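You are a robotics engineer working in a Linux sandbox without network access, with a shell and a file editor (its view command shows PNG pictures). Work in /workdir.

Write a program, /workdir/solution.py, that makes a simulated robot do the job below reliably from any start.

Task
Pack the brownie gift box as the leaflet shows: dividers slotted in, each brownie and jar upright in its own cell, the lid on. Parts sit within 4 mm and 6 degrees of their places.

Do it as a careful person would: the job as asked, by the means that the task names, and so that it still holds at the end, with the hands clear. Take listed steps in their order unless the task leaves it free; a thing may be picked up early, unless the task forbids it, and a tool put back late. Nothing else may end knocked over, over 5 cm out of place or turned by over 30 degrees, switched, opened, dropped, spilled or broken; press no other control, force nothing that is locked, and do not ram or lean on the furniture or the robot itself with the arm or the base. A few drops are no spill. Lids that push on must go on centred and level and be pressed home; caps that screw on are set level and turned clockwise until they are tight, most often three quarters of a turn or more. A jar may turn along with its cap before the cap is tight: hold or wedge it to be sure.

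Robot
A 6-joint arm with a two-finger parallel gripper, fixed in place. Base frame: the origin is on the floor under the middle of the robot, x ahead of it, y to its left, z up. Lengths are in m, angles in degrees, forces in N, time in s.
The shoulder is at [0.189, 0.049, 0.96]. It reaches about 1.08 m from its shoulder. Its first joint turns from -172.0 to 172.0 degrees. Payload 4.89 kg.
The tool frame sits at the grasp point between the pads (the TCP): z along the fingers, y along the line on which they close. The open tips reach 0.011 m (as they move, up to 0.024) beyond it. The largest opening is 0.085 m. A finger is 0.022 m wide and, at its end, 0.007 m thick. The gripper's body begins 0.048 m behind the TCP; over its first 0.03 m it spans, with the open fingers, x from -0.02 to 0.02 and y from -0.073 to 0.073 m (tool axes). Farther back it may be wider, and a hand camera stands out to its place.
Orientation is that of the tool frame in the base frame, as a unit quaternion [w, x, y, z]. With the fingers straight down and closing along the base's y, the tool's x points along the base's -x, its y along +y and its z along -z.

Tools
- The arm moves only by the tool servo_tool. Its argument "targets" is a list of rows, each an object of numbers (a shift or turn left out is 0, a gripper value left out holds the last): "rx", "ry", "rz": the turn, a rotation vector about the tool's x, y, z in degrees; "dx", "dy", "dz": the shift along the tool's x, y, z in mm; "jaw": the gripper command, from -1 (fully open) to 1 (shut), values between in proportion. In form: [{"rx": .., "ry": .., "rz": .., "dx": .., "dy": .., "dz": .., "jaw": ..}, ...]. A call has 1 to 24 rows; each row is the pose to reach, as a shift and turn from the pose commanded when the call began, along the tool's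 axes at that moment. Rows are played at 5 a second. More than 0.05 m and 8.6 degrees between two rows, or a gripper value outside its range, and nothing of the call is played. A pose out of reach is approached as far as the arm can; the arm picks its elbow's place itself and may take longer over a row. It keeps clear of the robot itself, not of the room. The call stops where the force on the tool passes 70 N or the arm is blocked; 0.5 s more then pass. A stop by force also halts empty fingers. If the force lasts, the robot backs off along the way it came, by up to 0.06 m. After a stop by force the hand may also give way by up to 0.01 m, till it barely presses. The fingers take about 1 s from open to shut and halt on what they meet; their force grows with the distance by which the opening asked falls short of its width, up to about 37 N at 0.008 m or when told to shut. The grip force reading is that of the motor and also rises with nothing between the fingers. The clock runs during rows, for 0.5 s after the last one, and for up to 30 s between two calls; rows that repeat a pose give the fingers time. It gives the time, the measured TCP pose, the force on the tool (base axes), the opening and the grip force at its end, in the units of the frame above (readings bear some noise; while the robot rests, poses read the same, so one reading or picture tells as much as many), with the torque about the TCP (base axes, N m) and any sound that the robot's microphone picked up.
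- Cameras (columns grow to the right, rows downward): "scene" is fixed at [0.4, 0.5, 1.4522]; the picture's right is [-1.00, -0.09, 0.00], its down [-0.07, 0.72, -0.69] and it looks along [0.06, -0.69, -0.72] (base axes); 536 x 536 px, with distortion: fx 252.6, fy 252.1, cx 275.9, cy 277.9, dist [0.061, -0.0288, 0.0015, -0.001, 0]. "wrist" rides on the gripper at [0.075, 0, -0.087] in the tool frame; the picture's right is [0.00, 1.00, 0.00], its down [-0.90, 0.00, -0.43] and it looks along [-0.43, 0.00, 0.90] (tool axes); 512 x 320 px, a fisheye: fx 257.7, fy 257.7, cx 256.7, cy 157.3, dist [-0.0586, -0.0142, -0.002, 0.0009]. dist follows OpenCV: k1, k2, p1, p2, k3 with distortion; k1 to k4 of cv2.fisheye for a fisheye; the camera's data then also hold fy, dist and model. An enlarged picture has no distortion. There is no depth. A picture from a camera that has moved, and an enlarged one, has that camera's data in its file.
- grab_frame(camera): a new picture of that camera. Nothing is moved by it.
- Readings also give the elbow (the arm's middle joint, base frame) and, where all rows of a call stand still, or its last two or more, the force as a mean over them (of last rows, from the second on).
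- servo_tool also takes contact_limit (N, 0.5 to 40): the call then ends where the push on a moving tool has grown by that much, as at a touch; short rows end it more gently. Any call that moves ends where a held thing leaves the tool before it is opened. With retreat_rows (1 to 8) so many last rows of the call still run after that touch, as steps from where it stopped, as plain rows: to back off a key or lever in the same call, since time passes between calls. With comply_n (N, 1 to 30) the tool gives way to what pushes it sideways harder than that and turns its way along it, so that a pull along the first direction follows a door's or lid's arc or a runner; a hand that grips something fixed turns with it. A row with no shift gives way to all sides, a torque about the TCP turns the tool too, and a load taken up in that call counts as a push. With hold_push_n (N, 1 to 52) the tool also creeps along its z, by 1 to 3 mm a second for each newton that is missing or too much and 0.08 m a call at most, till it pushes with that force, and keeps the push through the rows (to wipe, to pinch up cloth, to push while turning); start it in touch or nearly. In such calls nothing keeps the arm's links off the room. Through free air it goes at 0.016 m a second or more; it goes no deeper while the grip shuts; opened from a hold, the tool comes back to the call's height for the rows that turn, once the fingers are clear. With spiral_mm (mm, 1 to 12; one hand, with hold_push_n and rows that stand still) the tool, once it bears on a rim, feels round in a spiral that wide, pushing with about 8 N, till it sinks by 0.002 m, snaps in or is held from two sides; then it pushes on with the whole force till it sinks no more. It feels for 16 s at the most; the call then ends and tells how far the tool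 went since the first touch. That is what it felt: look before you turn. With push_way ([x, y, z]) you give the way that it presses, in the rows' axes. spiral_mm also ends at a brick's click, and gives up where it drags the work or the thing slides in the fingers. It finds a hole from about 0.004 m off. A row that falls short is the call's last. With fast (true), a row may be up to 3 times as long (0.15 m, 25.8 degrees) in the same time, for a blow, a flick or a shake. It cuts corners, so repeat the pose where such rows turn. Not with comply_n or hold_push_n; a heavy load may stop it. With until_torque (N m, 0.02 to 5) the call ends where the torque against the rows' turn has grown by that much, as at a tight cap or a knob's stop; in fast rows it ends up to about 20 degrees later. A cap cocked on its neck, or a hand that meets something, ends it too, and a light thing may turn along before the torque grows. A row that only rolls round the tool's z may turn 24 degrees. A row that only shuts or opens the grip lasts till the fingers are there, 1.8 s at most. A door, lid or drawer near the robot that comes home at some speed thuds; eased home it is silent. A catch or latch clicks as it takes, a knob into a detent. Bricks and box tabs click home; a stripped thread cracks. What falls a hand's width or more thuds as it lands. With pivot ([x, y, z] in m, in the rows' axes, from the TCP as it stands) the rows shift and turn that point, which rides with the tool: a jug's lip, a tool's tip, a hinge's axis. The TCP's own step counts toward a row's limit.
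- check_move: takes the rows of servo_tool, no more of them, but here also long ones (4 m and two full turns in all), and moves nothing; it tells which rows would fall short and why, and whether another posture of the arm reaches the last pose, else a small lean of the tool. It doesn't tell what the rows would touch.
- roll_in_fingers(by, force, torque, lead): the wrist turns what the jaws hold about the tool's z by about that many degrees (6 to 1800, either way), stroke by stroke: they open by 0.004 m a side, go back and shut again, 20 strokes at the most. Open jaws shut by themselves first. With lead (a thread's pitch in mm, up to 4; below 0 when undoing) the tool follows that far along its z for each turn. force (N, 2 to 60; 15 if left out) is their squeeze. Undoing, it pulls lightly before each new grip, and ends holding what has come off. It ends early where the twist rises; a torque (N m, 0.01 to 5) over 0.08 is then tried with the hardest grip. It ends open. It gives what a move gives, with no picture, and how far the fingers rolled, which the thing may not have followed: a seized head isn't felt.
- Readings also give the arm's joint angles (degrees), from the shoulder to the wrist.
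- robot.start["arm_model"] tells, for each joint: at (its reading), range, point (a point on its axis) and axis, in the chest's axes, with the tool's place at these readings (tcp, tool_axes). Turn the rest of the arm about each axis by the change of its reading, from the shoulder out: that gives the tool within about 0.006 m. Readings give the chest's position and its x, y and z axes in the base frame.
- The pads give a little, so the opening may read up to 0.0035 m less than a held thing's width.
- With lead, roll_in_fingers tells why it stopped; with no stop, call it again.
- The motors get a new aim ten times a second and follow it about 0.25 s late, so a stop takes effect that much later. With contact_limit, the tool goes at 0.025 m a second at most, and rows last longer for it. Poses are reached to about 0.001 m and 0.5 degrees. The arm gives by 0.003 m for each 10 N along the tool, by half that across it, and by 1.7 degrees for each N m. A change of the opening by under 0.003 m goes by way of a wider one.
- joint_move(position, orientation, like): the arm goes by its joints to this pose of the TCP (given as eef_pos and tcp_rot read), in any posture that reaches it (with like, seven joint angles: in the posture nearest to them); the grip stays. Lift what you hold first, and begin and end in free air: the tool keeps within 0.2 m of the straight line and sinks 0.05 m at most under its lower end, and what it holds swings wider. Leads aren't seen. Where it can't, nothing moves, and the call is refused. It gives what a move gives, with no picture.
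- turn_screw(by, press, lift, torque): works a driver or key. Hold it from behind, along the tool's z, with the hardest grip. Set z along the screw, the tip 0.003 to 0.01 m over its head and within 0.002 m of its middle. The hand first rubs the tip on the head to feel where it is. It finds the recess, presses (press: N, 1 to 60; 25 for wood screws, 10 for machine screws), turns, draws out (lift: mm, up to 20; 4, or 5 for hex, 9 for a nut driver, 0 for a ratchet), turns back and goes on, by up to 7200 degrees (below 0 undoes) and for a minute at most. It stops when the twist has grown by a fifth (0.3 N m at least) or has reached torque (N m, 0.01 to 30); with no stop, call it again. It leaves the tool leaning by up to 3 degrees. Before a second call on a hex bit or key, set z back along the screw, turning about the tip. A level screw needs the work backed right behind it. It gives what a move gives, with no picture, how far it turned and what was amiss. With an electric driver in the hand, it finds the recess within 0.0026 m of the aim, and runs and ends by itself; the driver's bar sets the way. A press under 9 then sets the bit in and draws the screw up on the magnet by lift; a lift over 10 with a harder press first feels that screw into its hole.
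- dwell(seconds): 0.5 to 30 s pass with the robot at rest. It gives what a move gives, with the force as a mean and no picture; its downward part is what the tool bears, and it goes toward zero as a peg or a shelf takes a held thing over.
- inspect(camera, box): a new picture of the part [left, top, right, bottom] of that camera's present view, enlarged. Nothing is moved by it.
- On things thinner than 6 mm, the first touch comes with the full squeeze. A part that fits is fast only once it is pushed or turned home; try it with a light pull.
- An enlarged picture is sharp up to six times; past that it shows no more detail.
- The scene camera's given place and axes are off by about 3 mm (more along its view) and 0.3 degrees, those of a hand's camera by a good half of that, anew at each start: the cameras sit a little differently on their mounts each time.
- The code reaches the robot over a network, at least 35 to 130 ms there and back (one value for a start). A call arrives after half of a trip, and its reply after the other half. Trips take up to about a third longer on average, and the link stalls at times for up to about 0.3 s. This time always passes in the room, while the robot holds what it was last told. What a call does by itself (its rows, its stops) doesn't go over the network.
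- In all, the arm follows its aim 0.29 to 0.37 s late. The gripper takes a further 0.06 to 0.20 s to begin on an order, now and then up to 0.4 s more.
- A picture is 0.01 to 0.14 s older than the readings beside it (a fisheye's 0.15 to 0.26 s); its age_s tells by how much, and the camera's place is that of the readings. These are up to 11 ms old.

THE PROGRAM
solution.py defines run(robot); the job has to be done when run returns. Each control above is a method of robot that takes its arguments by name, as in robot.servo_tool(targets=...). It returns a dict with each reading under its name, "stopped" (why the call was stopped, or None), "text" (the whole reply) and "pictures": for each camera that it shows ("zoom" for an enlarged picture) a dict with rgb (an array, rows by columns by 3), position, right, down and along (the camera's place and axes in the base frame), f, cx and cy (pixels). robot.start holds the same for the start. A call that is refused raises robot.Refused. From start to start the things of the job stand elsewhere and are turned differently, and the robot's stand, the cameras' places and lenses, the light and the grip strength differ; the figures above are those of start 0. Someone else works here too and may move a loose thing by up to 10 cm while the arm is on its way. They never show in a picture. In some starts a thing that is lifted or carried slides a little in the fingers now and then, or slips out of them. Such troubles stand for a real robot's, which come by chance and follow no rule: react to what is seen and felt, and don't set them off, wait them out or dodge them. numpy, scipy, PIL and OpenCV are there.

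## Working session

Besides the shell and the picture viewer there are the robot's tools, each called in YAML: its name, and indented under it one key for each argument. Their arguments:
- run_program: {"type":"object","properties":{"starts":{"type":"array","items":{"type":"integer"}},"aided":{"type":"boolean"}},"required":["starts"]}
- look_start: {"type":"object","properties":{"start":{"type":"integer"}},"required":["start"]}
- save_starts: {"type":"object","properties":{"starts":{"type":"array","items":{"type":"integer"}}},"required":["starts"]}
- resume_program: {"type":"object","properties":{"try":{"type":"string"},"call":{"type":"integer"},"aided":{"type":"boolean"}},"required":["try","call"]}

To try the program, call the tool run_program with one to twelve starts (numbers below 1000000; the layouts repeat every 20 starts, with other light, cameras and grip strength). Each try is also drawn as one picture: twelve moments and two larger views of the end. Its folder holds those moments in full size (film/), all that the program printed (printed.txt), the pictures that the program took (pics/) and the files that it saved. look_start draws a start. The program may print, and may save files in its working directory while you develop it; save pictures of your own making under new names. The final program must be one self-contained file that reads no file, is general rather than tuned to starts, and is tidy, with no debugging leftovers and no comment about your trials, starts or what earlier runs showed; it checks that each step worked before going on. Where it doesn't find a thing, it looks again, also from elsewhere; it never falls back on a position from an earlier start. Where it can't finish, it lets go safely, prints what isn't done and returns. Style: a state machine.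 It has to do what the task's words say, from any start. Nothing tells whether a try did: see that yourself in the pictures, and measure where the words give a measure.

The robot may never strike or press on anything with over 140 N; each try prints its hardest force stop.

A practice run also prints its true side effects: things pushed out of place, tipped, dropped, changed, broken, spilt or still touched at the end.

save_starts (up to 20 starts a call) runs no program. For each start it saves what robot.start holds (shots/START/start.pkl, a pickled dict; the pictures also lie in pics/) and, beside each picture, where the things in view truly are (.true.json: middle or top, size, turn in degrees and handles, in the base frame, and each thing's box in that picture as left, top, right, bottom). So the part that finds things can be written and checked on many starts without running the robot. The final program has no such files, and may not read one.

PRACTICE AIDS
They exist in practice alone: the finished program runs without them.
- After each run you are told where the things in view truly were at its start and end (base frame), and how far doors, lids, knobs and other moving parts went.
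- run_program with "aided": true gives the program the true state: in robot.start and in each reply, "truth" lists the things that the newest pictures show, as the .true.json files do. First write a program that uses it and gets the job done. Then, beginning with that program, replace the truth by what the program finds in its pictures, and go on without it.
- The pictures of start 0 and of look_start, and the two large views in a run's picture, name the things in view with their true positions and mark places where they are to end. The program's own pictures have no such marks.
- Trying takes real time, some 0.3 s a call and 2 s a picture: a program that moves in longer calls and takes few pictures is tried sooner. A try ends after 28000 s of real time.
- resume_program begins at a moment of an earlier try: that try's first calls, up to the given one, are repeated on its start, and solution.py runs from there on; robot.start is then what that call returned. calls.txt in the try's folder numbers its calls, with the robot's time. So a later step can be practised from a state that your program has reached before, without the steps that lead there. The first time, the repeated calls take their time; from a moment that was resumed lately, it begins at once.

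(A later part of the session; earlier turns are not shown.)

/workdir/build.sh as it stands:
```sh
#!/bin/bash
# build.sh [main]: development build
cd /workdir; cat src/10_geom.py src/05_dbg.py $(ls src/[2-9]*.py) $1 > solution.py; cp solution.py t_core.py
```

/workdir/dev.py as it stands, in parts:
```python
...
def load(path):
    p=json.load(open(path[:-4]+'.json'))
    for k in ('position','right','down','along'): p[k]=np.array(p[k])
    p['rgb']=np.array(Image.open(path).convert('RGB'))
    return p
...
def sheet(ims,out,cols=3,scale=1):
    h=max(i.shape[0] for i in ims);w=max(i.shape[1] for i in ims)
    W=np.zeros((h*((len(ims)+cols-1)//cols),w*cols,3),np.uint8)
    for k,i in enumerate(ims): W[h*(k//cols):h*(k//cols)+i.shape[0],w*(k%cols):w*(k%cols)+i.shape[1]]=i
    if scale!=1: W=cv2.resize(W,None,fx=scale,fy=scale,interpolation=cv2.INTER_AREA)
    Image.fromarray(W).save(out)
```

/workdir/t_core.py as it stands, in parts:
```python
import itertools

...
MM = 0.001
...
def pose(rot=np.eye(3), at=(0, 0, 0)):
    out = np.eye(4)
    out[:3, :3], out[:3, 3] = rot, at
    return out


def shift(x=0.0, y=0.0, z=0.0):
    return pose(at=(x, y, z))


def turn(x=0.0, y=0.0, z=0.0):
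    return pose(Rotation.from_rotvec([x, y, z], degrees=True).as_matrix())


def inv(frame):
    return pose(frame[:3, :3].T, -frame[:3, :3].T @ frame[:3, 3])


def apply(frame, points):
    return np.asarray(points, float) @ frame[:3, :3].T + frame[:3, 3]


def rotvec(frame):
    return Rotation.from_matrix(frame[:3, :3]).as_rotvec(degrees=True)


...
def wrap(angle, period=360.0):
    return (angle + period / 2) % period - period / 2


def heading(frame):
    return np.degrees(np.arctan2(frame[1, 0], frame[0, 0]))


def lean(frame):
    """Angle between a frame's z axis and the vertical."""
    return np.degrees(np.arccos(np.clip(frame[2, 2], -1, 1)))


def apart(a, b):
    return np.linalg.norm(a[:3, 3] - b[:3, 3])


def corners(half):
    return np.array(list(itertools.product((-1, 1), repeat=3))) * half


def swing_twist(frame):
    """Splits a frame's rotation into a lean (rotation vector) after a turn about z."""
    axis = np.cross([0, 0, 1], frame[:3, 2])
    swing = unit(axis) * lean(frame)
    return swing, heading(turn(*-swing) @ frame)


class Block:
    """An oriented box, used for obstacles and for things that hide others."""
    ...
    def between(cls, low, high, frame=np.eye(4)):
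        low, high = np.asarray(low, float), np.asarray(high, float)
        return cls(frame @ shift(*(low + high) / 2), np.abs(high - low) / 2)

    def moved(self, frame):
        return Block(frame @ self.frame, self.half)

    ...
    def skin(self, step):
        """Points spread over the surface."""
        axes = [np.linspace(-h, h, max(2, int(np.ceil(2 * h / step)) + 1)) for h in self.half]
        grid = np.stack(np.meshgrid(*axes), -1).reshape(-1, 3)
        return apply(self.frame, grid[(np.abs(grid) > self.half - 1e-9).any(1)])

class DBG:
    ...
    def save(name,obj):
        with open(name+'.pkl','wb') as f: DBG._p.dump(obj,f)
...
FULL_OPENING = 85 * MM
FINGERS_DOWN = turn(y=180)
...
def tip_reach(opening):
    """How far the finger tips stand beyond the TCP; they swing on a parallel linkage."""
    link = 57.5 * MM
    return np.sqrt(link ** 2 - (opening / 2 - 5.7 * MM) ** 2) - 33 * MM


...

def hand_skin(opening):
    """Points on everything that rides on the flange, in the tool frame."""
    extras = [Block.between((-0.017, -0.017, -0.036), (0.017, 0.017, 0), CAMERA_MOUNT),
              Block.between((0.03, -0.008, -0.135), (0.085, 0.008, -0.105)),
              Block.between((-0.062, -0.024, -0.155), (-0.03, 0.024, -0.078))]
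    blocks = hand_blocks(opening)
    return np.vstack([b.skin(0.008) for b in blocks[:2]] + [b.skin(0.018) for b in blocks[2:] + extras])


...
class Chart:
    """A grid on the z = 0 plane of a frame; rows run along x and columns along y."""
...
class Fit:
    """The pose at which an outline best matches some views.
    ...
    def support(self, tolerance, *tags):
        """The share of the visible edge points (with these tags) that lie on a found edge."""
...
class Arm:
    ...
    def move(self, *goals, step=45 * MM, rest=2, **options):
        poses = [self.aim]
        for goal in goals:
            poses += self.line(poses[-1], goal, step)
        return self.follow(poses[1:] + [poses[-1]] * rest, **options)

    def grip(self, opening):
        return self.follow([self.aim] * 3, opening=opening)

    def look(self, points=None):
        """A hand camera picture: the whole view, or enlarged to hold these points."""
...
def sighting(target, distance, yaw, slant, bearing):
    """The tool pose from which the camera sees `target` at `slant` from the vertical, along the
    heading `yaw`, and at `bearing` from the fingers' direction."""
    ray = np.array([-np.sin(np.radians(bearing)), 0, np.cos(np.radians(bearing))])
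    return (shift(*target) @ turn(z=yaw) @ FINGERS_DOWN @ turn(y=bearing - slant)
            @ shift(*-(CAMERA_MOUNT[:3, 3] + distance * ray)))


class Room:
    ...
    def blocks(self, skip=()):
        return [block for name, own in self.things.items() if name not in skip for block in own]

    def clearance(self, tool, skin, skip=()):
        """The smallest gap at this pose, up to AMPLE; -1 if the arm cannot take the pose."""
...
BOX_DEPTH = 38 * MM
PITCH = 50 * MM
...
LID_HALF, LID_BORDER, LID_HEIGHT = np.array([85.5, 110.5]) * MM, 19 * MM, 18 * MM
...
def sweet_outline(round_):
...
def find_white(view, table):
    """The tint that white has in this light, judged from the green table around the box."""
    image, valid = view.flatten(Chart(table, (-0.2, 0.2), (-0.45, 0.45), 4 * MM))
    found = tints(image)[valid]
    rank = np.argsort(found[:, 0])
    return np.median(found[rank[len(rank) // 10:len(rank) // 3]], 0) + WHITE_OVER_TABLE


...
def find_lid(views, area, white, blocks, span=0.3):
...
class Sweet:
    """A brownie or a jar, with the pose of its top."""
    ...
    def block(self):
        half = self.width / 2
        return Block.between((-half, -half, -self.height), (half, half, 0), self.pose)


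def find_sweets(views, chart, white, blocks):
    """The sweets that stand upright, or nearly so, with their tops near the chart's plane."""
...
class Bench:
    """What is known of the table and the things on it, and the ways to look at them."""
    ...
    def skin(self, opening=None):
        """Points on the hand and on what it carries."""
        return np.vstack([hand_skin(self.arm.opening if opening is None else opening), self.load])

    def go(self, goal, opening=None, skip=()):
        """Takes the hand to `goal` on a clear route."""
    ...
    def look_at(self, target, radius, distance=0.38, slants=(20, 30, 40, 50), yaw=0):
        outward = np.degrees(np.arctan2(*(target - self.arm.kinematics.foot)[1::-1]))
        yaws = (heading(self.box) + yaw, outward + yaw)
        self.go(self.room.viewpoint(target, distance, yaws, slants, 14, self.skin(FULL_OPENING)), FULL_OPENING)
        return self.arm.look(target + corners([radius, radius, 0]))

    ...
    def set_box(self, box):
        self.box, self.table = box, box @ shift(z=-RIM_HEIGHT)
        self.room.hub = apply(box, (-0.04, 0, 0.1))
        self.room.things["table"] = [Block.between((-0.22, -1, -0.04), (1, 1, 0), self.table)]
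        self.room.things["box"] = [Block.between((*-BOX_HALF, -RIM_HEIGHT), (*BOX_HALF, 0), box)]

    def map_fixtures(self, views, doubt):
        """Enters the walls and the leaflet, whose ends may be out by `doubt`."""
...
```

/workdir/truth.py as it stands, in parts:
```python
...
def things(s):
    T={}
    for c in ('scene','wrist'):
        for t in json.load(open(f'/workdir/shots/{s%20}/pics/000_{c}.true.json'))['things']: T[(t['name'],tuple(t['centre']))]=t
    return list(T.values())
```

View /workdir/v/a.png

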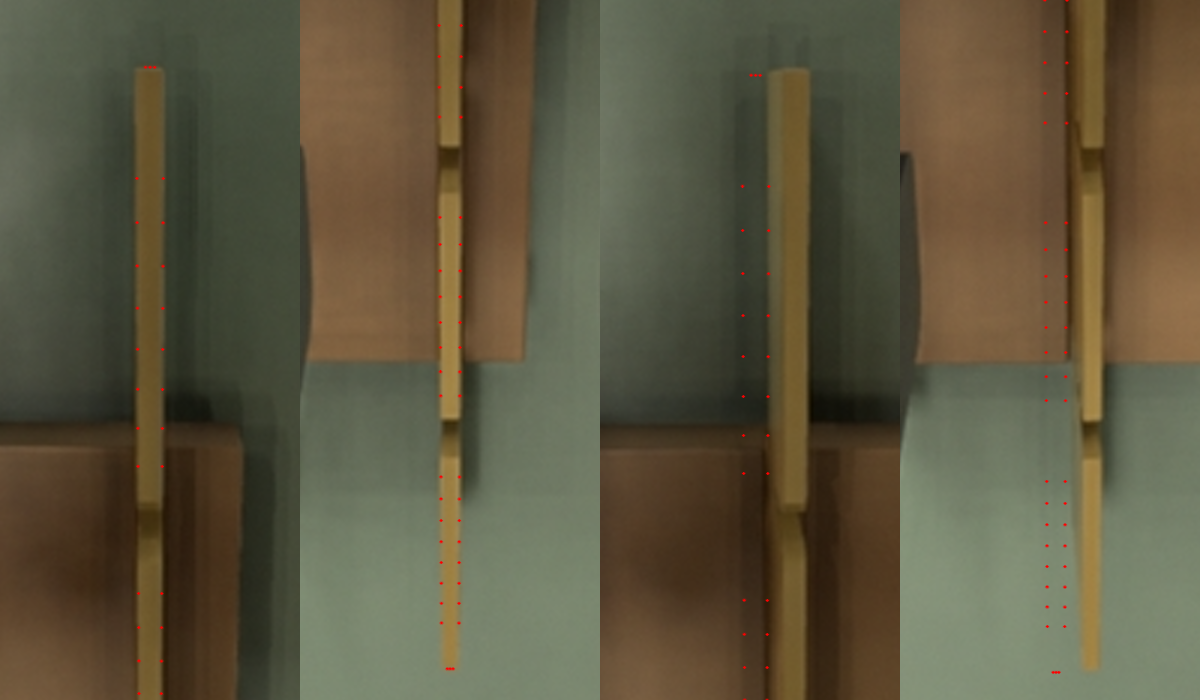

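```bash
cd /workdir; tail -3 runs/009_start13/calls.txt | cut -c1-200; cat >> src/70_bench.py <<'E'
    def enter_sweets(self, sweets):
        self.sweets = sweets
        self.room.things = {name: own for name, own in self.room.things.items() if not isinstance(name, Sweet)}
        self.room.things.update({sweet: [sweet.block()] for sweet in sweets})

    def fixtures(self):
        return self.room.blocks(skip=["table", "walls", *self.sweets])

    def survey(self):
        DBG.tag = 'survey'  # DBG
        views = [self.look_at(apply(self.table, (x, y, 0)), 0.2)
                 for x, y in ((-0.06, 0), (-0.06, -0.27), (0.17, -0.27), (0.17, 0), (0.24, 0.3), (-0.02, 0.28))]
        self.map_fixtures(views + [self.overview], 0)
        chart = Chart(self.table @ shift(z=0.034), (-0.22, 0.5), (-0.5, 0.5), 1.5 * MM)
        self.enter_sweets(find_sweets(views, chart, self.white, self.fixtures()))
        return views


E
cat > src/75_grasp.py <<'E'
# ---------------------------------------------------------------- grasps

PAD_HALF_WIDTH = 11 * MM
SWEET_BITE = 12 * MM
HOVER = 70 * MM


def pinch(width, bite, tilt):
    """The tool in the frame of a part's top, with the pads' lowest corner `bite` below it."""
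    along = PAD_HALF_WIDTH * np.sin(np.radians(tilt))
    return shift(along, 0, abs(along) - bite) @ FINGERS_DOWN @ turn(y=-tilt) @ shift(z=-tip_reach(width))


def plan_sweet_grasp(room, sweet):
    """The most upright grasp that leaves room: (top's pose with y along the closing line, tool, opening)."""
    now = swing_twist(room.arm.aim @ FINGERS_DOWN)[1]
    options = []
    for yaw, tilt, twist, roll, margin in itertools.product(
            range(0, 360, 15 if sweet.round else 90), range(-50, 51, 10), (0,) if sweet.round else (0, 12, -12, 24, -24),
            (0, 8, -8, 16, -16), (7 * MM, 4.5 * MM)):
        away = abs(wrap(heading(sweet.pose) + yaw - now))
        cost = abs(tilt) / 10 + abs(twist) / 5 + abs(roll) / 3 + (margin < 5 * MM) * 1.5 + away / 200
        options.append((cost, yaw, tilt, twist, roll, margin))
    best = (-1.0, None)
    for cost, yaw, tilt, twist, roll, margin in sorted(options):
        top = sweet.pose @ turn(z=yaw)
        tool = top @ turn(z=twist) @ turn(x=roll) @ pinch(sweet.width, SWEET_BITE, tilt)
        opening = round(sweet.width + 2 * margin + 0.6 * MM * abs(twist) + 0.3 * MM * abs(roll), 3)
        gap = room.clearance(tool, hand_skin(opening), [sweet])
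        if gap > best[0]:
            gap = min(gap, room.clearance(shift(z=HOVER) @ tool, hand_skin(opening), [sweet]))
        if gap > best[0]:
            best = (gap, (top, tool, opening))
            DBG.plan = (round(gap * 1000, 1), yaw, tilt, twist, roll, opening)  # DBG
        if best[0] > 6 * MM - cost * 0.3 * MM:
            break
    return best[1] if best[0] > 0 else None


E
python3 - <<'E'
p='src/20_arm.py'; s=open(p).read()
s=s.replace("def hand_skin(opening):","@functools.cache\ndef hand_skin(opening):")
open(p,'w').write(s)
p='src/10_geom.py'; s=open(p).read()
s=s.replace("import itertools","import functools\nimport itertools")
open(p,'w').write(s)
E
./build.sh; cat > t_g.py <<'E'
from t_core import *
import dev,truth,pickle,sys,time
DBG.log=lambda *a:None
class R: pass
for s in range(20):
    r=R(); r.start=pickle.load(open(f'shots/{s}/start.pkl','rb'))
    b=Bench(r); x,y,a=truth.BOX[s]; b.set_box(shift(x,y,.786)@turn(z=a))
    b.room.things['walls']=[Block.between((-.2,-.457,-.1),(1,-1.5,1),b.table)]
    L={1:(.2302,-.151,5.7),8:(.2174,-.058,.3),0:(.2346,-.094,-3.9),13:(.2515,-.143,-2),19:(.252,-.089,.5)}.get(s)
    if L:
        L=b.table@shift(*L[:2])@turn(z=L[2]); b.room.things['leaflet']=[Block.between((0,-.21,0),(.01,.21,.3),L@turn(y=30)),Block.between((.06,-.21,0),(.15,.21,.09),L)]
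    S=[]
    for t in truth.things(s):
        if 'div' in t['name'] or 'lid' in t['name']: continue
        S.append(Sweet('jar' if 'jar' in t['name'] else 'toffee',shift(*t['centre'])@turn(z=t['yaw'])@shift(z=t['size'][2]/2)))
    b.enter_sweets(S); out=[]; t0=time.time()
    for w in S:
        g=plan_sweet_grasp(b.room,w)
        if g is None or DBG.plan[2:5]!=(0,0,0) or DBG.plan[0]<5: out.append(f"{w.kind[0]}{np.round(apply(inv(b.box),w.pose[:3,3])[:2],2)}{'NONE' if g is None else ''}{float(DBG.plan[0]),*DBG.plan[2:5]}")
    print(s,round(time.time()-t0,1),*out)
E
python3 t_g.py
```

```text
79 164.4 s servo_tool
80 166.6 s servo_tool
81 166.7 s inspect
0 0.1 t[ 0.25 -0.39](14.3, 30, 0, 0)
1 0.2 t[ 0.06 -0.43](11.7, 30, 0, 0) t[ 0.24 -0.4 ](6.6, 30, 0, -16)
2 0.4 j[-0.06 -0.43](10.9, 30, 0, 0) t[-0.16 -0.41](9.1, -30, 0, 0) t[ 0.29 -0.38](20.2, 20, 0, 0)
3 0.1 t[ 0.06 -0.4 ](8.5, 10, 0, 0) t[ 0.26 -0.4 ](20.2, 20, 0, 0)
4 0.3 j[ 0.1  -0.39](8.6, 20, 0, 0) t[ 0.26 -0.39](11.8, -20, 0, -8) t[-0.03 -0.42](11.8, 30, 0, 0)
5 0.7 t[ 0.03 -0.44](4.6, 30, -12, 0) t[-0.05 -0.43](4.3, 30, 0, 0) t[ 0.14 -0.43](9.2, 30, -12, 0) t[ 0.28 -0.34](20.3, 10, 0, 0)
6 0.1 t[-0.11 -0.4 ](10.5, 10, 0, 0) t[ 0.17 -0.35](19.8, 10, 0, 0) t[ 0.23 -0.42](17.9, 40, 0, 0)
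7 0.4 t[ 0.02 -0.41](10.3, 20, 0, 0) t[-0.16 -0.41](18.3, 20, 0, 0) t[ 0.14 -0.43](6.7, 30, 12, 0)
8 0.3 j[ 0.16 -0.39](6.0, 10, 0, 0) t[-0.02 -0.43](6.6, 30, 0, 0) t[ 0.09 -0.41](7.4, 40, 0, 0)
9 0.5 t[-0.17 -0.41](18.7, 20, 0, 0) t[-0.06 -0.43](10.6, 30, 0, 0) t[ 0.02 -0.43](10.6, 30, 12, 0)
10 0.2 t[ 0.16 -0.37](26.3, 10, 0, 0) t[-0.08 -0.41](7.7, 20, 0, 0) t[ 0.06 -0.42](8.3, 20, 0, 0)
11 0.3 j[ 0.14 -0.43](7.3, 30, 0, 0) t[-0.07 -0.39](8.8, 10, 0, 0) t[ 0.02 -0.43](10.3, 30, 0, 0) t[ 0.27 -0.36](20.0, 30, 0, 0)
12 0.3 t[-0.15 -0.43](4.4, 50, 0, 0) t[ 0.21 -0.41](7.3, 20, 0, 0) t[ 0.12 -0.42](7.4, 20, 0, 0)
13 0.4 j[-0.   -0.43](9.8, 30, 0, 0) t[ 0.08 -0.38](23.5, 10, 0, 0)
14 0.2 t[ 0.03 -0.39](12.3, 10, 0, 0) t[ 0.23 -0.41](6.6, 20, 0, 0)
15 0.5 t[-0.04 -0.42](4.4, 30, -12, 0) t[-0.15 -0.41](8.8, 20, 0, 0) t[ 0.06 -0.42](6.0, 20, 0, 0)
16 0.1 j[ 0.22 -0.4 ](10.2, 20, 0, 0) t[ 0.13 -0.42](8.8, 20, 0, 0)
17 0.6 t[ 0.08 -0.43](4.1, 30, -12, 0) t[-0.05 -0.43](8.5, 30, 12, 0)
18 0.3 t[-0.09 -0.42](8.3, 20, 0, 0) t[-0.16 -0.43](4.3, 30, -12, 0) t[ 0.23 -0.39](14.3, 30, 0, 0)
19 0.2 j[ 0.   -0.42](6.0, 20, 0, 0) t[-0.11 -0.4 ](12.7, 10, 0, 0)
```

```bash
cd /workdir; cat > main_sw.py <<'E'
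def P(T): return f'{np.round(T[:3,3]*1000,1)} {np.round(rotvec(T),1)}'
CELLS=[('jar',0,1),('jar',0,-1),('toffee',1,1),('toffee',0,3),('toffee',0,-3),('toffee',-1,-1),('pistachio',1,-1),('pistachio',-1,1),('raspberry',1,3),('raspberry',-1,-3),('blondie',1,-3),('blondie',-1,3)]
def run(robot):
    import pickle
    np.set_printoptions(suppress=True)
    s0=pickle.load(open('/workdir/shots/13/start.pkl','rb'))
    now=robot.start
    robot.start=s0
    b=Bench(robot); arm=b.arm; arm.reply=now; arm.aim=arm.tool; arm.jaw=arm.opening
    box,arm.correction=pickle.load(open('/workdir/runs/009_start13/box.pkl','rb')); b.set_box(box)
    b.go(sighting(apply(b.box, (0.04, -0.03, 0)), 0.42, heading(b.box), 22, 18), FULL_OPENING)
    DBG.tag='overview'
    b.overview=O=arm.look(); b.white=find_white(O,b.table); b.map_fixtures([O],.06)
    b.survey()
    print([w.kind for w in b.sweets])
    for kind,row,col in CELLS:
        w=next(w for w in b.sweets if w.kind==kind)
        for k in range(3):
            top,tool,op=plan_sweet_grasp(b.room,w)
            b.go(shift(z=HOVER)@tool,op)
            DBG.tag='presweet'
            v=arm.look(apply(top,corners([.045,.045,.02])))
            f=Fit([v],sweet_outline(w.round),top,(5,5,5,8,8,5),(6,4,2.5,1.5,1))
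            DBG.save(f'pre{v.n}',(kind,top,f.pose))
            d=inv(top)@f.pose; print(kind,DBG.plan,P(d),round(f.support(.8,'top'),2),round(f.support(.8,'foot'),2))
            w.pose=f.pose if lean(f.pose)>5 else shift(*f.pose[:3,3])@turn(z=heading(f.pose))
            if apart(top,f.pose)<.008: break
        top,tool,op=plan_sweet_grasp(b.room,w)
        b.go(shift(z=.025)@tool,op,skip=[w])
        ok=arm.move(tool,contact_limit=8)
        arm.grip(w.width-.004)
        held=inv(arm.tool)@top
        g=arm.reply['finger_force'],arm.opening
        b.enter_sweets([q for q in b.sweets if q is not w]); b.load=w.block().moved(inv(arm.tool)).skin(.02)
        arm.move(shift(z=HOVER)@arm.aim,step=.025,rest=0)
        cell=b.box@shift(row*PITCH,col*PITCH/2,w.height-BOX_DEPTH)
        def goal_for(k):
            t=cell@turn(z=k)@inv(held)
            return shift(z=b.box[2,3]+.0015-apply(t,hand_skin(.041))[:,2].min())@t
        yaw_now=swing_twist(arm.aim@FINGERS_DOWN)[1]
        k=max(range(0,360,90),key=lambda k:min(b.room.clearance(goal_for(k),hand_skin(.05),['box']),.015)-abs(wrap(k+heading(cell)-yaw_now))*1e-5)
        b.go(shift(z=.035)@goal_for(k))
        DBG.tag='sweetinhand'
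        v=arm.look(apply(arm.tool@held,corners([.03,.03,.02])-[0,0,.015]))
        f=Fit([v],sweet_outline(w.round),v.tool@held,(5,1.5,5,2,10,2),(4,2.5,1.5,1))
        DBG.save(f'hand{v.n}',(kind,v.tool@held,f.pose))
        print('  held',ok,g,P(inv(v.tool@held)@f.pose),round(f.support(.8,'top'),2),round(f.support(.8,'foot'),2))
        held=inv(v.tool)@f.pose
        arm.move(shift(z=.024)@goal_for(k),rest=1)
        ok=arm.move(goal_for(k),contact_limit=5)
        print('  low',ok,P(inv(cell@turn(z=k))@arm.tool@held))
        arm.grip(w.width+.008); b.load=np.zeros((0,3))
        arm.move(shift(z=.06)@arm.aim,opening=.06)
        DBG.tag='placed'
        v=arm.look(apply(cell,corners([.04,.04,.01])))
        f=Fit([v],sweet_outline(w.round),cell,(2,2,1,1,1,4),(2.5,1.5,1))
        DBG.save(f'placed{v.n}',(kind,cell,f.pose))
        print('  in',P(inv(cell)@f.pose),round(f.support(.8,'top'),2))
    DBG.tag='done'
    b.look_at(b.box[:3,3],.11,.25)
    DBG.tag='lid'
    v=b.look_at(apply(b.table,(.27,.3,0)),.2)
    sc,D=find_lid([v],b.table@shift(.25,.3,LID_HEIGHT),b.white,[])
    for yaw in (0,90):
        v=b.look_at(D[:3,3],.13,.25,yaw=yaw+heading(D),slants=(35,45)); arm.look(D[:3,3]+corners([.035,.035,.02]))
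E
./build.sh main_sw.py
```

```text
(no output)
```

resume_program:
  try: "runs/009_start13"
  call: 80

```text
start 13: the program crashed; ended at 477 s after 179 calls; force stops 0; side effects: none; picture: runs/010_start13/film.png
truly, at the start (base frame, m): long gold divider middle [0.522, 0.231, 0.762], turned -4.0 degrees; long gold divider middle [0.52, 0.195, 0.762], turned -4.0 degrees; short gold divider middle [0.517, 0.159, 0.762], turned -4.0 degrees; short gold divider middle [0.515, 0.123, 0.762], turned -4.0 degrees; short gold divider middle [0.512, 0.087, 0.762], turned -4.0 degrees; toffee sauce jar middle [0.781, -0.061, 0.757], turned -18.0 degrees; toffee sauce jar middle [0.607, -0.516, 0.757], turned -47.0 degrees; toffee brownie middle [0.44, -0.473, 0.755], turned -179.0 degrees; toffee brownie middle [0.449, -0.404, 0.755], turned 170.0 degrees; toffee brownie middle [0.72, -0.382, 0.761], turned -119.0 degrees; toffee brownie middle [0.443, -0.181, 0.755], turned 171.0 degrees; pistachio brownie middle [0.449, -0.077, 0.755], turned -66.0 degrees; pistachio brownie middle [0.76, -0.194, 0.755], turned -92.0 degrees; raspberry brownie middle [0.451, -0.286, 0.755], turned -171.0 degrees; raspberry brownie middle [0.765, -0.294, 0.761], turned 43.0 degrees; blondie middle [0.685, -0.474, 0.761], turned -12.0 degrees
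truly, at the end (base frame, m): long gold divider middle [0.585, -0.089, 0.765], turned 90.0 degrees; long gold divider middle [0.635, -0.089, 0.765], turned 90.0 degrees; short gold divider middle [0.611, -0.09, 0.765], turned 0.0 degrees; short gold divider middle [0.61, -0.139, 0.765], turned 0.0 degrees; short gold divider middle [0.611, -0.039, 0.765], turned 0.0 degrees; toffee sauce jar middle [0.607, -0.064, 0.765], turned -13.0 degrees; toffee sauce jar middle [0.612, -0.12, 0.767], turned 1.0 degrees; toffee brownie middle [0.61, -0.162, 0.763], turned 179.0 degrees; toffee brownie middle [0.56, -0.112, 0.763], turned 180.0 degrees; toffee brownie middle [0.66, -0.062, 0.763], turned -92.0 degrees; toffee brownie middle [0.61, -0.012, 0.763], turned 180.0 degrees; pistachio brownie middle [0.559, -0.062, 0.763], turned -92.0 degrees; pistachio brownie middle [0.766, -0.195, 0.755], turned -87.0 degrees; raspberry brownie middle [0.56, -0.162, 0.763], turned 180.0 degrees; raspberry brownie middle [0.766, -0.294, 0.761], turned 43.0 degrees; blondie middle [0.66, -0.162, 0.763], turned 0.0 degrees
(np.float64(13.8), 0, 0, 0, 0, 0.055) [ 1.9 -0.2  0.2] [ 0.2  2.5 -0.1] 1.0 1.0
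  held True (16.1, 0.0408) [-2.   0.4  1.3] [-0.3 -3.8 -0.1] 1.0 1.0
  low True [ 0.3 -0.4 22.4] [-0.2 -0.5 -0.2]
  in [ 0.4  1.1 -0.8] [ 0.8 -0.1 -0.2] 1.0
pistachio (np.float64(14.2), 270, 0, 0, 0, 0.055) [ 2.4 -0.2 -4.1] [-2.4 -5.2  0.9] 1.0 1.0
  held True (16.5, 0.0409) [-1.1  0.3 -1.9] [-0.6  3.1 -0.2] 0.5 0.45
  low True [ 0.6  0.3 20.2] [0.2 0.1 0.2]
  in [ 0.6  1.3 -0.2] [ 0.  -0.2  0.2] 0.68
pistachio (np.float64(7.0), 270, 0, 0, 0, 0.055) [ 1.1 -0.2  2.3] [ 8.1 -3.7 -0.6] 1.0 1.0
  held True (17.2, 0.0407) [0.6 0.2 0.5] [-0.7 -4.  -0.1] 1.0 1.0
  low True [ 0.3 -0.7 23.4] [ 0.1 -0.3 -0. ]
  in [ 0.3 -0.8  0.2] [ 0.2 -0.3 -1.1] 0.64
raspberry (np.float64(22.2), 270, 0, 0, 0, 0.055) [ 1.9 -0.9 -4.1] [-1.7 -0.3  1.1] 1.0 1.0
  held True (16.2, 0.0409) [-0.6 -0.6 -0.6] [ -0.2 -11.    0.2] 0.67 0.36
  low True [ 0.8  0.3 22.3] [ 0.2 -0.2  0.2]
  in [1.4 1.5 0.5] [-0.2 -0.1  0.2] 0.57
raspberry (np.float64(16.7), 270, 0, 0, 0, 0.055) [ 0.8  0.3 -4.9] [1.3 1.9 0.9] 1.0 1.0
  held True (16.7, 0.0406) [0.2 0.2 1.3] [-0.2 -3.9 -0. ] 1.0 1.0
  low True [-0.3 -0.5 23.3] [ 0.1 -0.1 -0.1]
  in [ 0.1  1.8 -0.8] [-1.   0.1  0.1] 1.0
blondie (np.float64(16.4), 180, 10, 0, 0, 0.055) [ 2.1 -0.5 -3.5] [ 1.  -6.2 -0.9] 1.0 1.0
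  held True (16.4, 0.0407) [0.5 0.9 1.3] [-0.1 -2.9  0.4] 1.0 0.55
  low True [ 0.1 -0.2 21.4] [ 0.2 -0.2  0.1]
  in [ 0.2 -0.9 -1.8] [ 1.   0.2 -0.1] 1.0
blondie (np.float64(13.9), 180, 30, 0, 0, 0.055) [ 2.6 -0.9 -0.7] [-0.7 -1.3  2.6] 1.0 0.64
  held True (16.2, 0.0407) [0.1 0.9 0.9] [-0.3 -2.3  0.1] 1.0 0.55
  low True [-0.1  0.2 21.3] [0.1 0.  0. ]
  in [-0.  -1.1 -0.1] [ 0.3 -0.5  0.8] 0.68
Traceback (most recent call last):
  File "solution.py", line 1162, in run
    v=b.look_at(D[:3,3],.13,.25,yaw=yaw+heading(D),slants=(35,45)); arm.look(D[:3,3]+corners([.035,.035,.02]))
  File "solution.py", line 980, in look_at
    self.go(self.room.viewpoint(target, distance, yaws, slants, 14, self.skin(FULL_OPENING)), FULL_OPENING)
    ~~~~~~~^^^^^^^^^^^^^^^^^^^^^^^^^^^^^^^^^^^^^^^^^^^^^^^^^^^^^^^^^^^^^^^^^^^^^^^^^^^^^^^^^^^^^^^^^^^^^^^^
  File "solution.py", line 973, in go
    raise Setback("no clear way to move")
<run_path>.Setback: no clear way to move
```

```bash
cd /workdir; head -22 runs/010_start13/printed.txt | cut -c1-170; python3 - <<'E'
import dev
V=dev.views('runs/010_start13',['presweet','sweetinhand','placed','done'])
print([(v.n,v.tag) for v in V][:12])
dev.sheet([V[i].rgb for i in (0,1,2,3,4,5,6,7,8,18,19,20,-4,-3,-2,-1)],'v/a.png',4,.8)
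E
```

```text
['toffee', 'toffee', 'toffee', 'jar', 'toffee', 'blondie', 'blondie', 'raspberry', 'jar', 'raspberry', 'pistachio', 'pistachio']
jar (np.float64(24.5), 0, 0, 0, 0, 0.053) [ 0.2  0.6 -1.7] [ 1.5 -4.5  0.1] 0.96 1.0
  held True (12.4, 0.0379) [-0.5 -0.1 -2.3] [ 0.1 -4.8  0. ] 1.0 1.0
  low True [ 0.1  0.2 16. ] [-0.1  0.  -0.2]
  in [-0.6 -0.6 -0.1] [-0.8 -0.2  0. ] 0.75
jar (np.float64(7.4), 285, 30, 0, 0, 0.053) [ 3.7 -0.5 -4.2] [ 1.7 -2.9 -0. ] 0.96 1.0
  held True (12.4, 0.0386) [1.4 0.  3.1] [-0.8 -0.4 -0. ] 1.0 1.0
  low False [ 0.8  0.4 30.5] [0.2 0.3 0.1]
  in [ 0.7  1.6 -0.2] [-0.2 -0.  -0. ] 0.62
toffee (np.float64(22.5), 180, 0, 0, 0, 0.055) [ 2.9 -0.6 -4.4] [-1.6 -0.9  0.9] 1.0 1.0
  held True (16.2, 0.0411) [-0.5  0.4  3.1] [-0.  -4.1  0.4] 1.0 1.0
  low True [-0.1  0.5 23.3] [-0.1 -0.3 -0.3]
  in [ 1.1  1.2 -0.9] [ 0.4 -0.2 -0.6] 0.96
toffee (np.float64(16.4), 180, 0, 0, 0, 0.055) [ 2.4  0.6 -4.5] [-1.7  1.6 -0.4] 1.0 1.0
  held True (16.7, 0.0407) [-0.5 -0.4  2.1] [-0.3 -4.   0.1] 1.0 1.0
  low True [ 0.9 -0.3 23.7] [ 0.2 -0.5 -0.2]
  in [1.  1.8 0.6] [-0.8  0.  -0. ] 0.96
toffee (np.float64(14.7), 270, 10, 0, 0, 0.055) [ 2.1  0.1 -5. ] [ 5.5 -5.8  0.8] 1.0 1.0
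  held True (16.6, 0.0408) [0.1 0.  2.2] [-0.3 -3.9  0.1] 1.0 1.0
  low True [-0.5 -0.  22.4] [-0.1 -0.5 -0. ]
  in [ 0.1  1.  -1.6] [ 0.3 -0.2 -0.6] 1.0
toffee (np.float64(19.7), 180, 0, 0, 0, 0.055) [  2.1   0.5 -10.3] [5.6 2.5 0.2] 1.0 1.0
[(8, 'presweet'), (9, 'sweetinhand'), (10, 'placed'), (11, 'presweet'), (12, 'sweetinhand'), (13, 'placed'), (14, 'presweet'), (15, 'sweetinhand'), (16, 'placed'), (17, 'presweet'), (18, 'sweetinhand'), (19, 'placed')]
```

View /workdir/v/a.png

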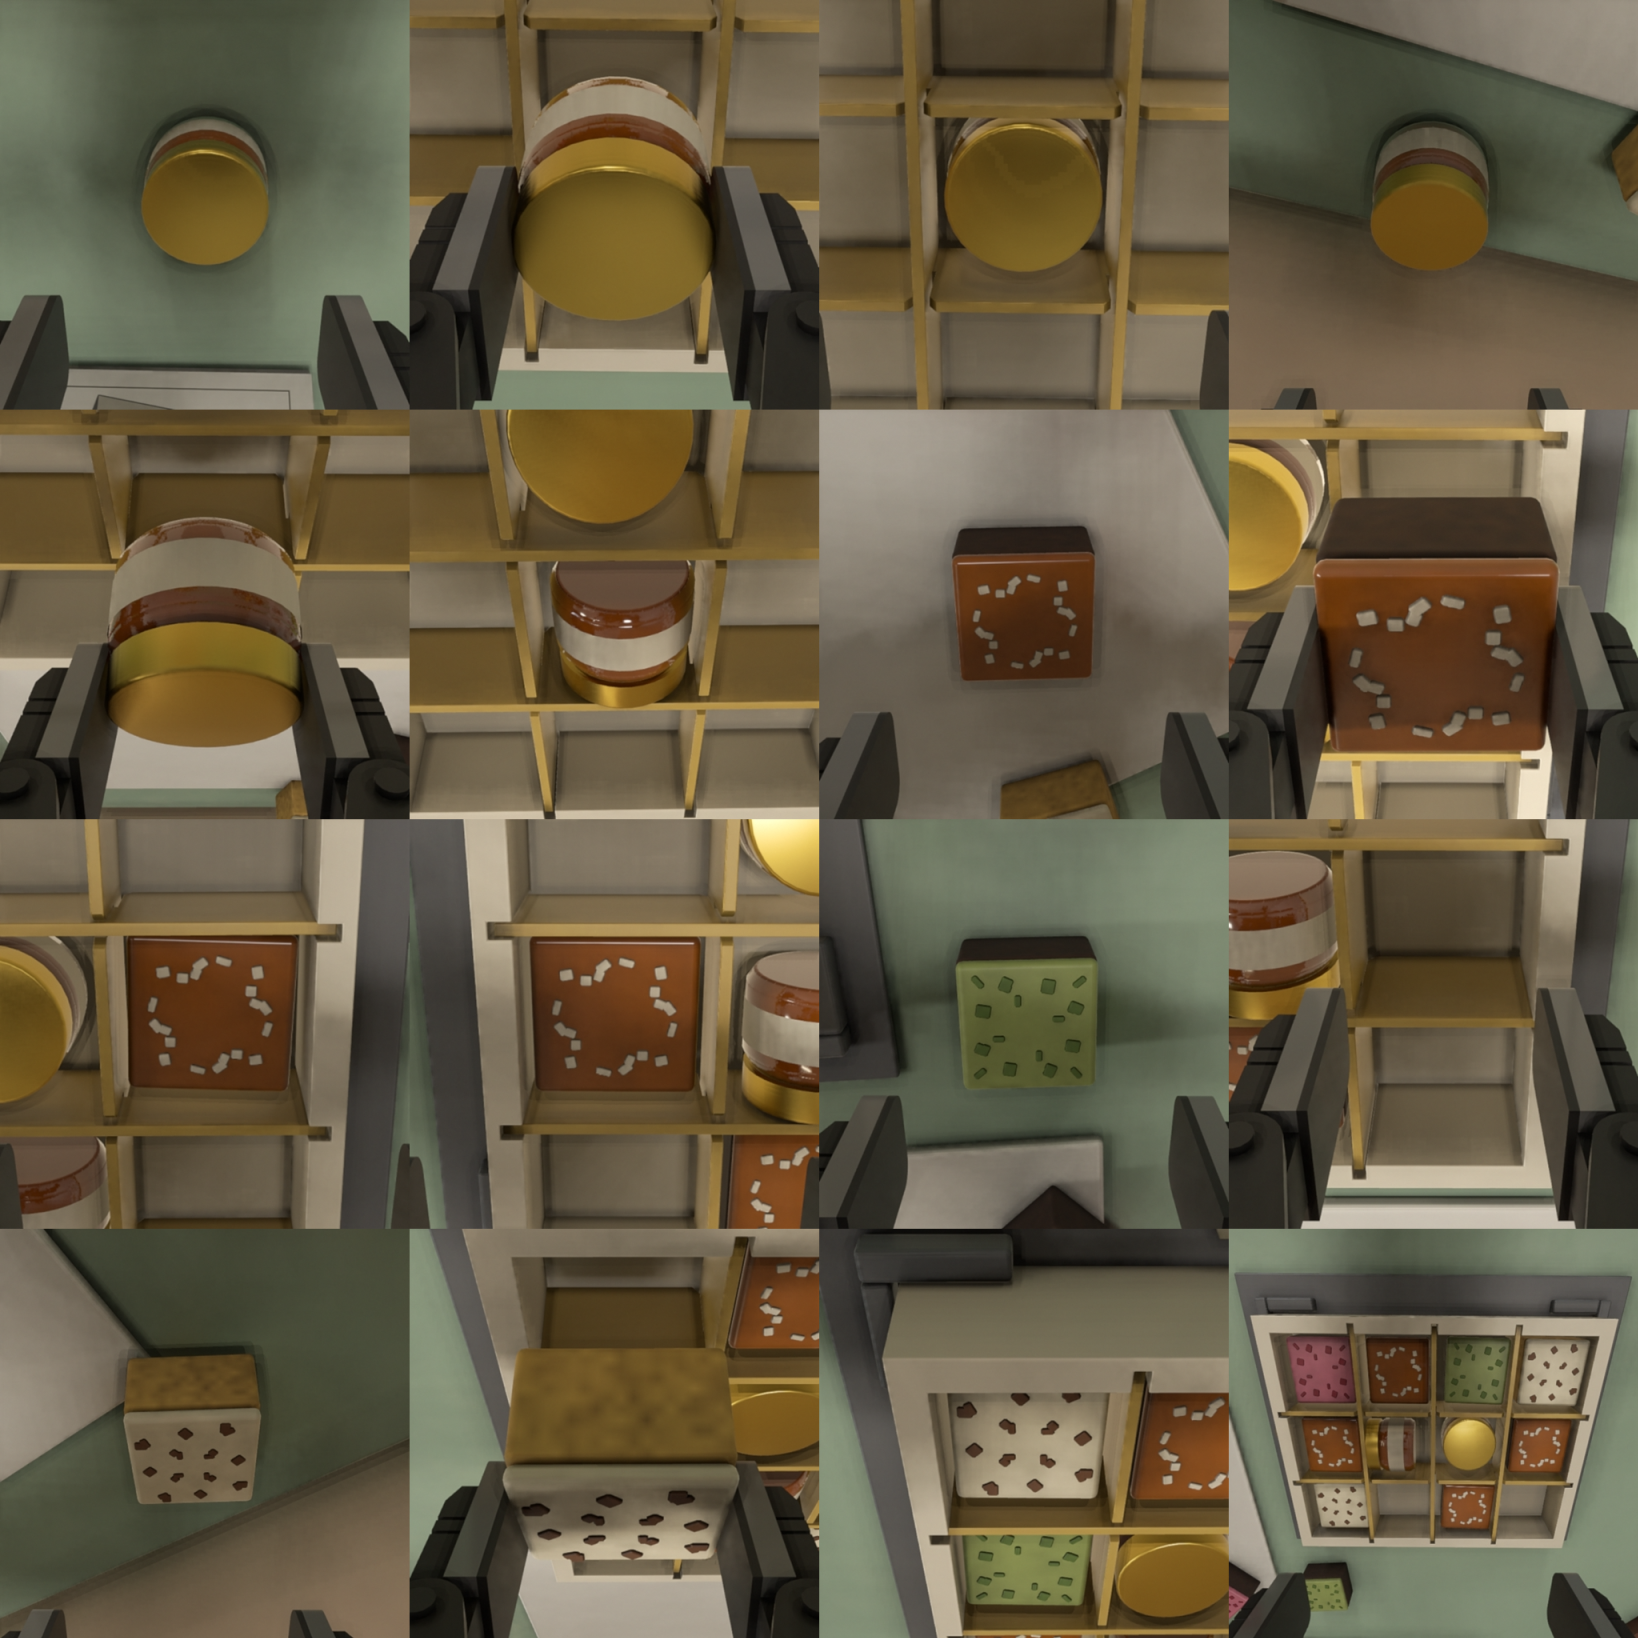

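```bash
cd /workdir; grep -n -A9 "view 11 " runs/010_start13/log.txt | cut -c1-200;  grep -A8 "view 26 " runs/010_start13/log.txt | cut -c1-250; grep -A6 "view 32 " runs/010_start13/log.txt | cut -c1-250; grep -c stopped runs/010_start13/log.txt
```

```text
44:    view 11 presweet
45-    t224.9 n7 [ 607.  -513.8  806.8] err[-0.4  0.3 -0.2] F[0.12, -0.26, 0.03] T[0.0, -0.02, 0.04] w53.0 g0.0    
46-    t227.2 n3 [ 606.9 -514.1  782.3] err[-0.5  0.   0.3] F[-0.17, -0.13, 0.15] T[-0.03, 0.03, -0.01] w53.0 g0.1 {'contact_limit': 8}   
47-    t229.4 n3 [ 606.9 -514.1  782.4] err[-0.4  0.   0.3] F[-0.01, 0.1, 0.2] T[-0.02, 0.03, 0.02] w38.6 g12.4    
48-    t231.3 n5 [ 607.  -514.1  850.9] err[-0.3  0.  -1.2] F[0.3, -0.5, -0.5] T[0.05, -0.02, 0.0] w38.6 g11.7    
49-    t234.8 n13 [ 608.8 -109.2  846.8] err[-0.1  0.  -0.8] F[-0.13, 0.3, -0.83] T[0.0, -0.02, 0.04] w38.6 g12.1    
50-    view 12 sweetinhand
51-    t236.2 n2 [ 609.1 -108.   836.8] err[ 0.4 -0.1 -0.3] F[-0.5, -0.5, 0.3] T[-0.02, 0.0, 0.02] w38.6 g12.5    
52-    t237.9 n3 [ 609.1 -108.7  823.1] err[ 0.4 -0.8 10. ] F[0.1, -0.3, 0.2] T[0.01, -0.01, 0.02] w38.6 g12.5 {'contact_limit': 5}  stopped in row 1: the force on the tool changed by as much as was a
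53-    t239.5 n3 [ 609.1 -108.7  823.6] err[0.  0.  0.5] F[0.02, -0.21, -0.05] T[-0.02, 0.02, -0.02] w47.6 g0.2    
    view 26 placed
    t334.0 n9 [ 759.5 -193.1  848.2] err[ 0.2  0.6 -1. ] F[0.53, -0.15, 0.08] T[0.01, -0.02, 0.02] w55.2 g0.0    
    view 27 presweet
    t336.2 n6 [ 760.1 -196.6  800.8] err[ 0.3 -1.2  0.8] F[0.1, -0.12, 0.03] T[0.02, -0.03, 0.01] w55.2 g0.1    
    t338.5 n3 [ 760.5 -195.5  775.3] err[ 0.7 -0.1  0.3] F[0.15, -0.02, -0.08] T[0.0, 0.02, 0.0] w55.2 g0.1 {'contact_limit': 8}   
    t341.2 n3 [ 760.5 -195.5  775.4] err[ 0.5 -0.1  0.3] F[0.01, 0.04, -0.01] T[0.0, 0.0, -0.02] w40.9 g16.5    
    t343.3 n5 [ 760.4 -195.8  845.3] err[ 0.4 -0.4  0.2] F[-0.7, 0.8, 0.1] T[0.02, -0.01, 0.0] w37.2 g0.0   stopped in row 5: the held thing left the tool; the commanded pose is now the measured one {'stopped in row 5': 'the held thing left the tool;
    t345.6 n7 [ 659.8 -114.6  845.4] err[-0.3  0.4  0.2] F[-0.32, 0.37, -0.15] T[0.04, -0.03, 0.0] w37.2 g0.1    
    view 28 sweetinhand
    view 32 placed
    t377.5 n11 [ 763.5 -293.3  855.2] err[-0.3 -0.1  0.7] F[-0.01, -0.28, -0.16] T[-0.02, 0.0, 0.0] w55.3 g0.0    
    view 33 presweet
    t379.8 n6 [ 765.9 -295.4  806.3] err[ 0.5 -0.   0.8] F[0.27, -0.17, -0.41] T[0.01, -0.01, 0.02] w55.3 g0.1    
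    t382.0 n3 [ 765.8 -294.3  780.9] err[0.4 1.1 0.4] F[-0.19, -0.04, 0.09] T[0.01, 0.01, 0.02] w55.3 g0.0 {'contact_limit': 8}   
    t383.8 n3 [ 765.8 -294.3  781.1] err[0.3 0.8 0.5] F[-0.07, -0.12, 0.03] T[0.03, -0.02, 0.0] w40.9 g16.2    
    t386.6 n5 [ 766.3 -294.9  850.2] err[ 0.8  0.2 -0.4] F[-0.5, -0.4, 0.2] T[-0.01, 0.02, -0.01] w36.8 g0.1   stopped in row 5: the held thing left the tool; the commanded pose is now the measured one {'stopped in row 5': 'the held thing left the to
3
```

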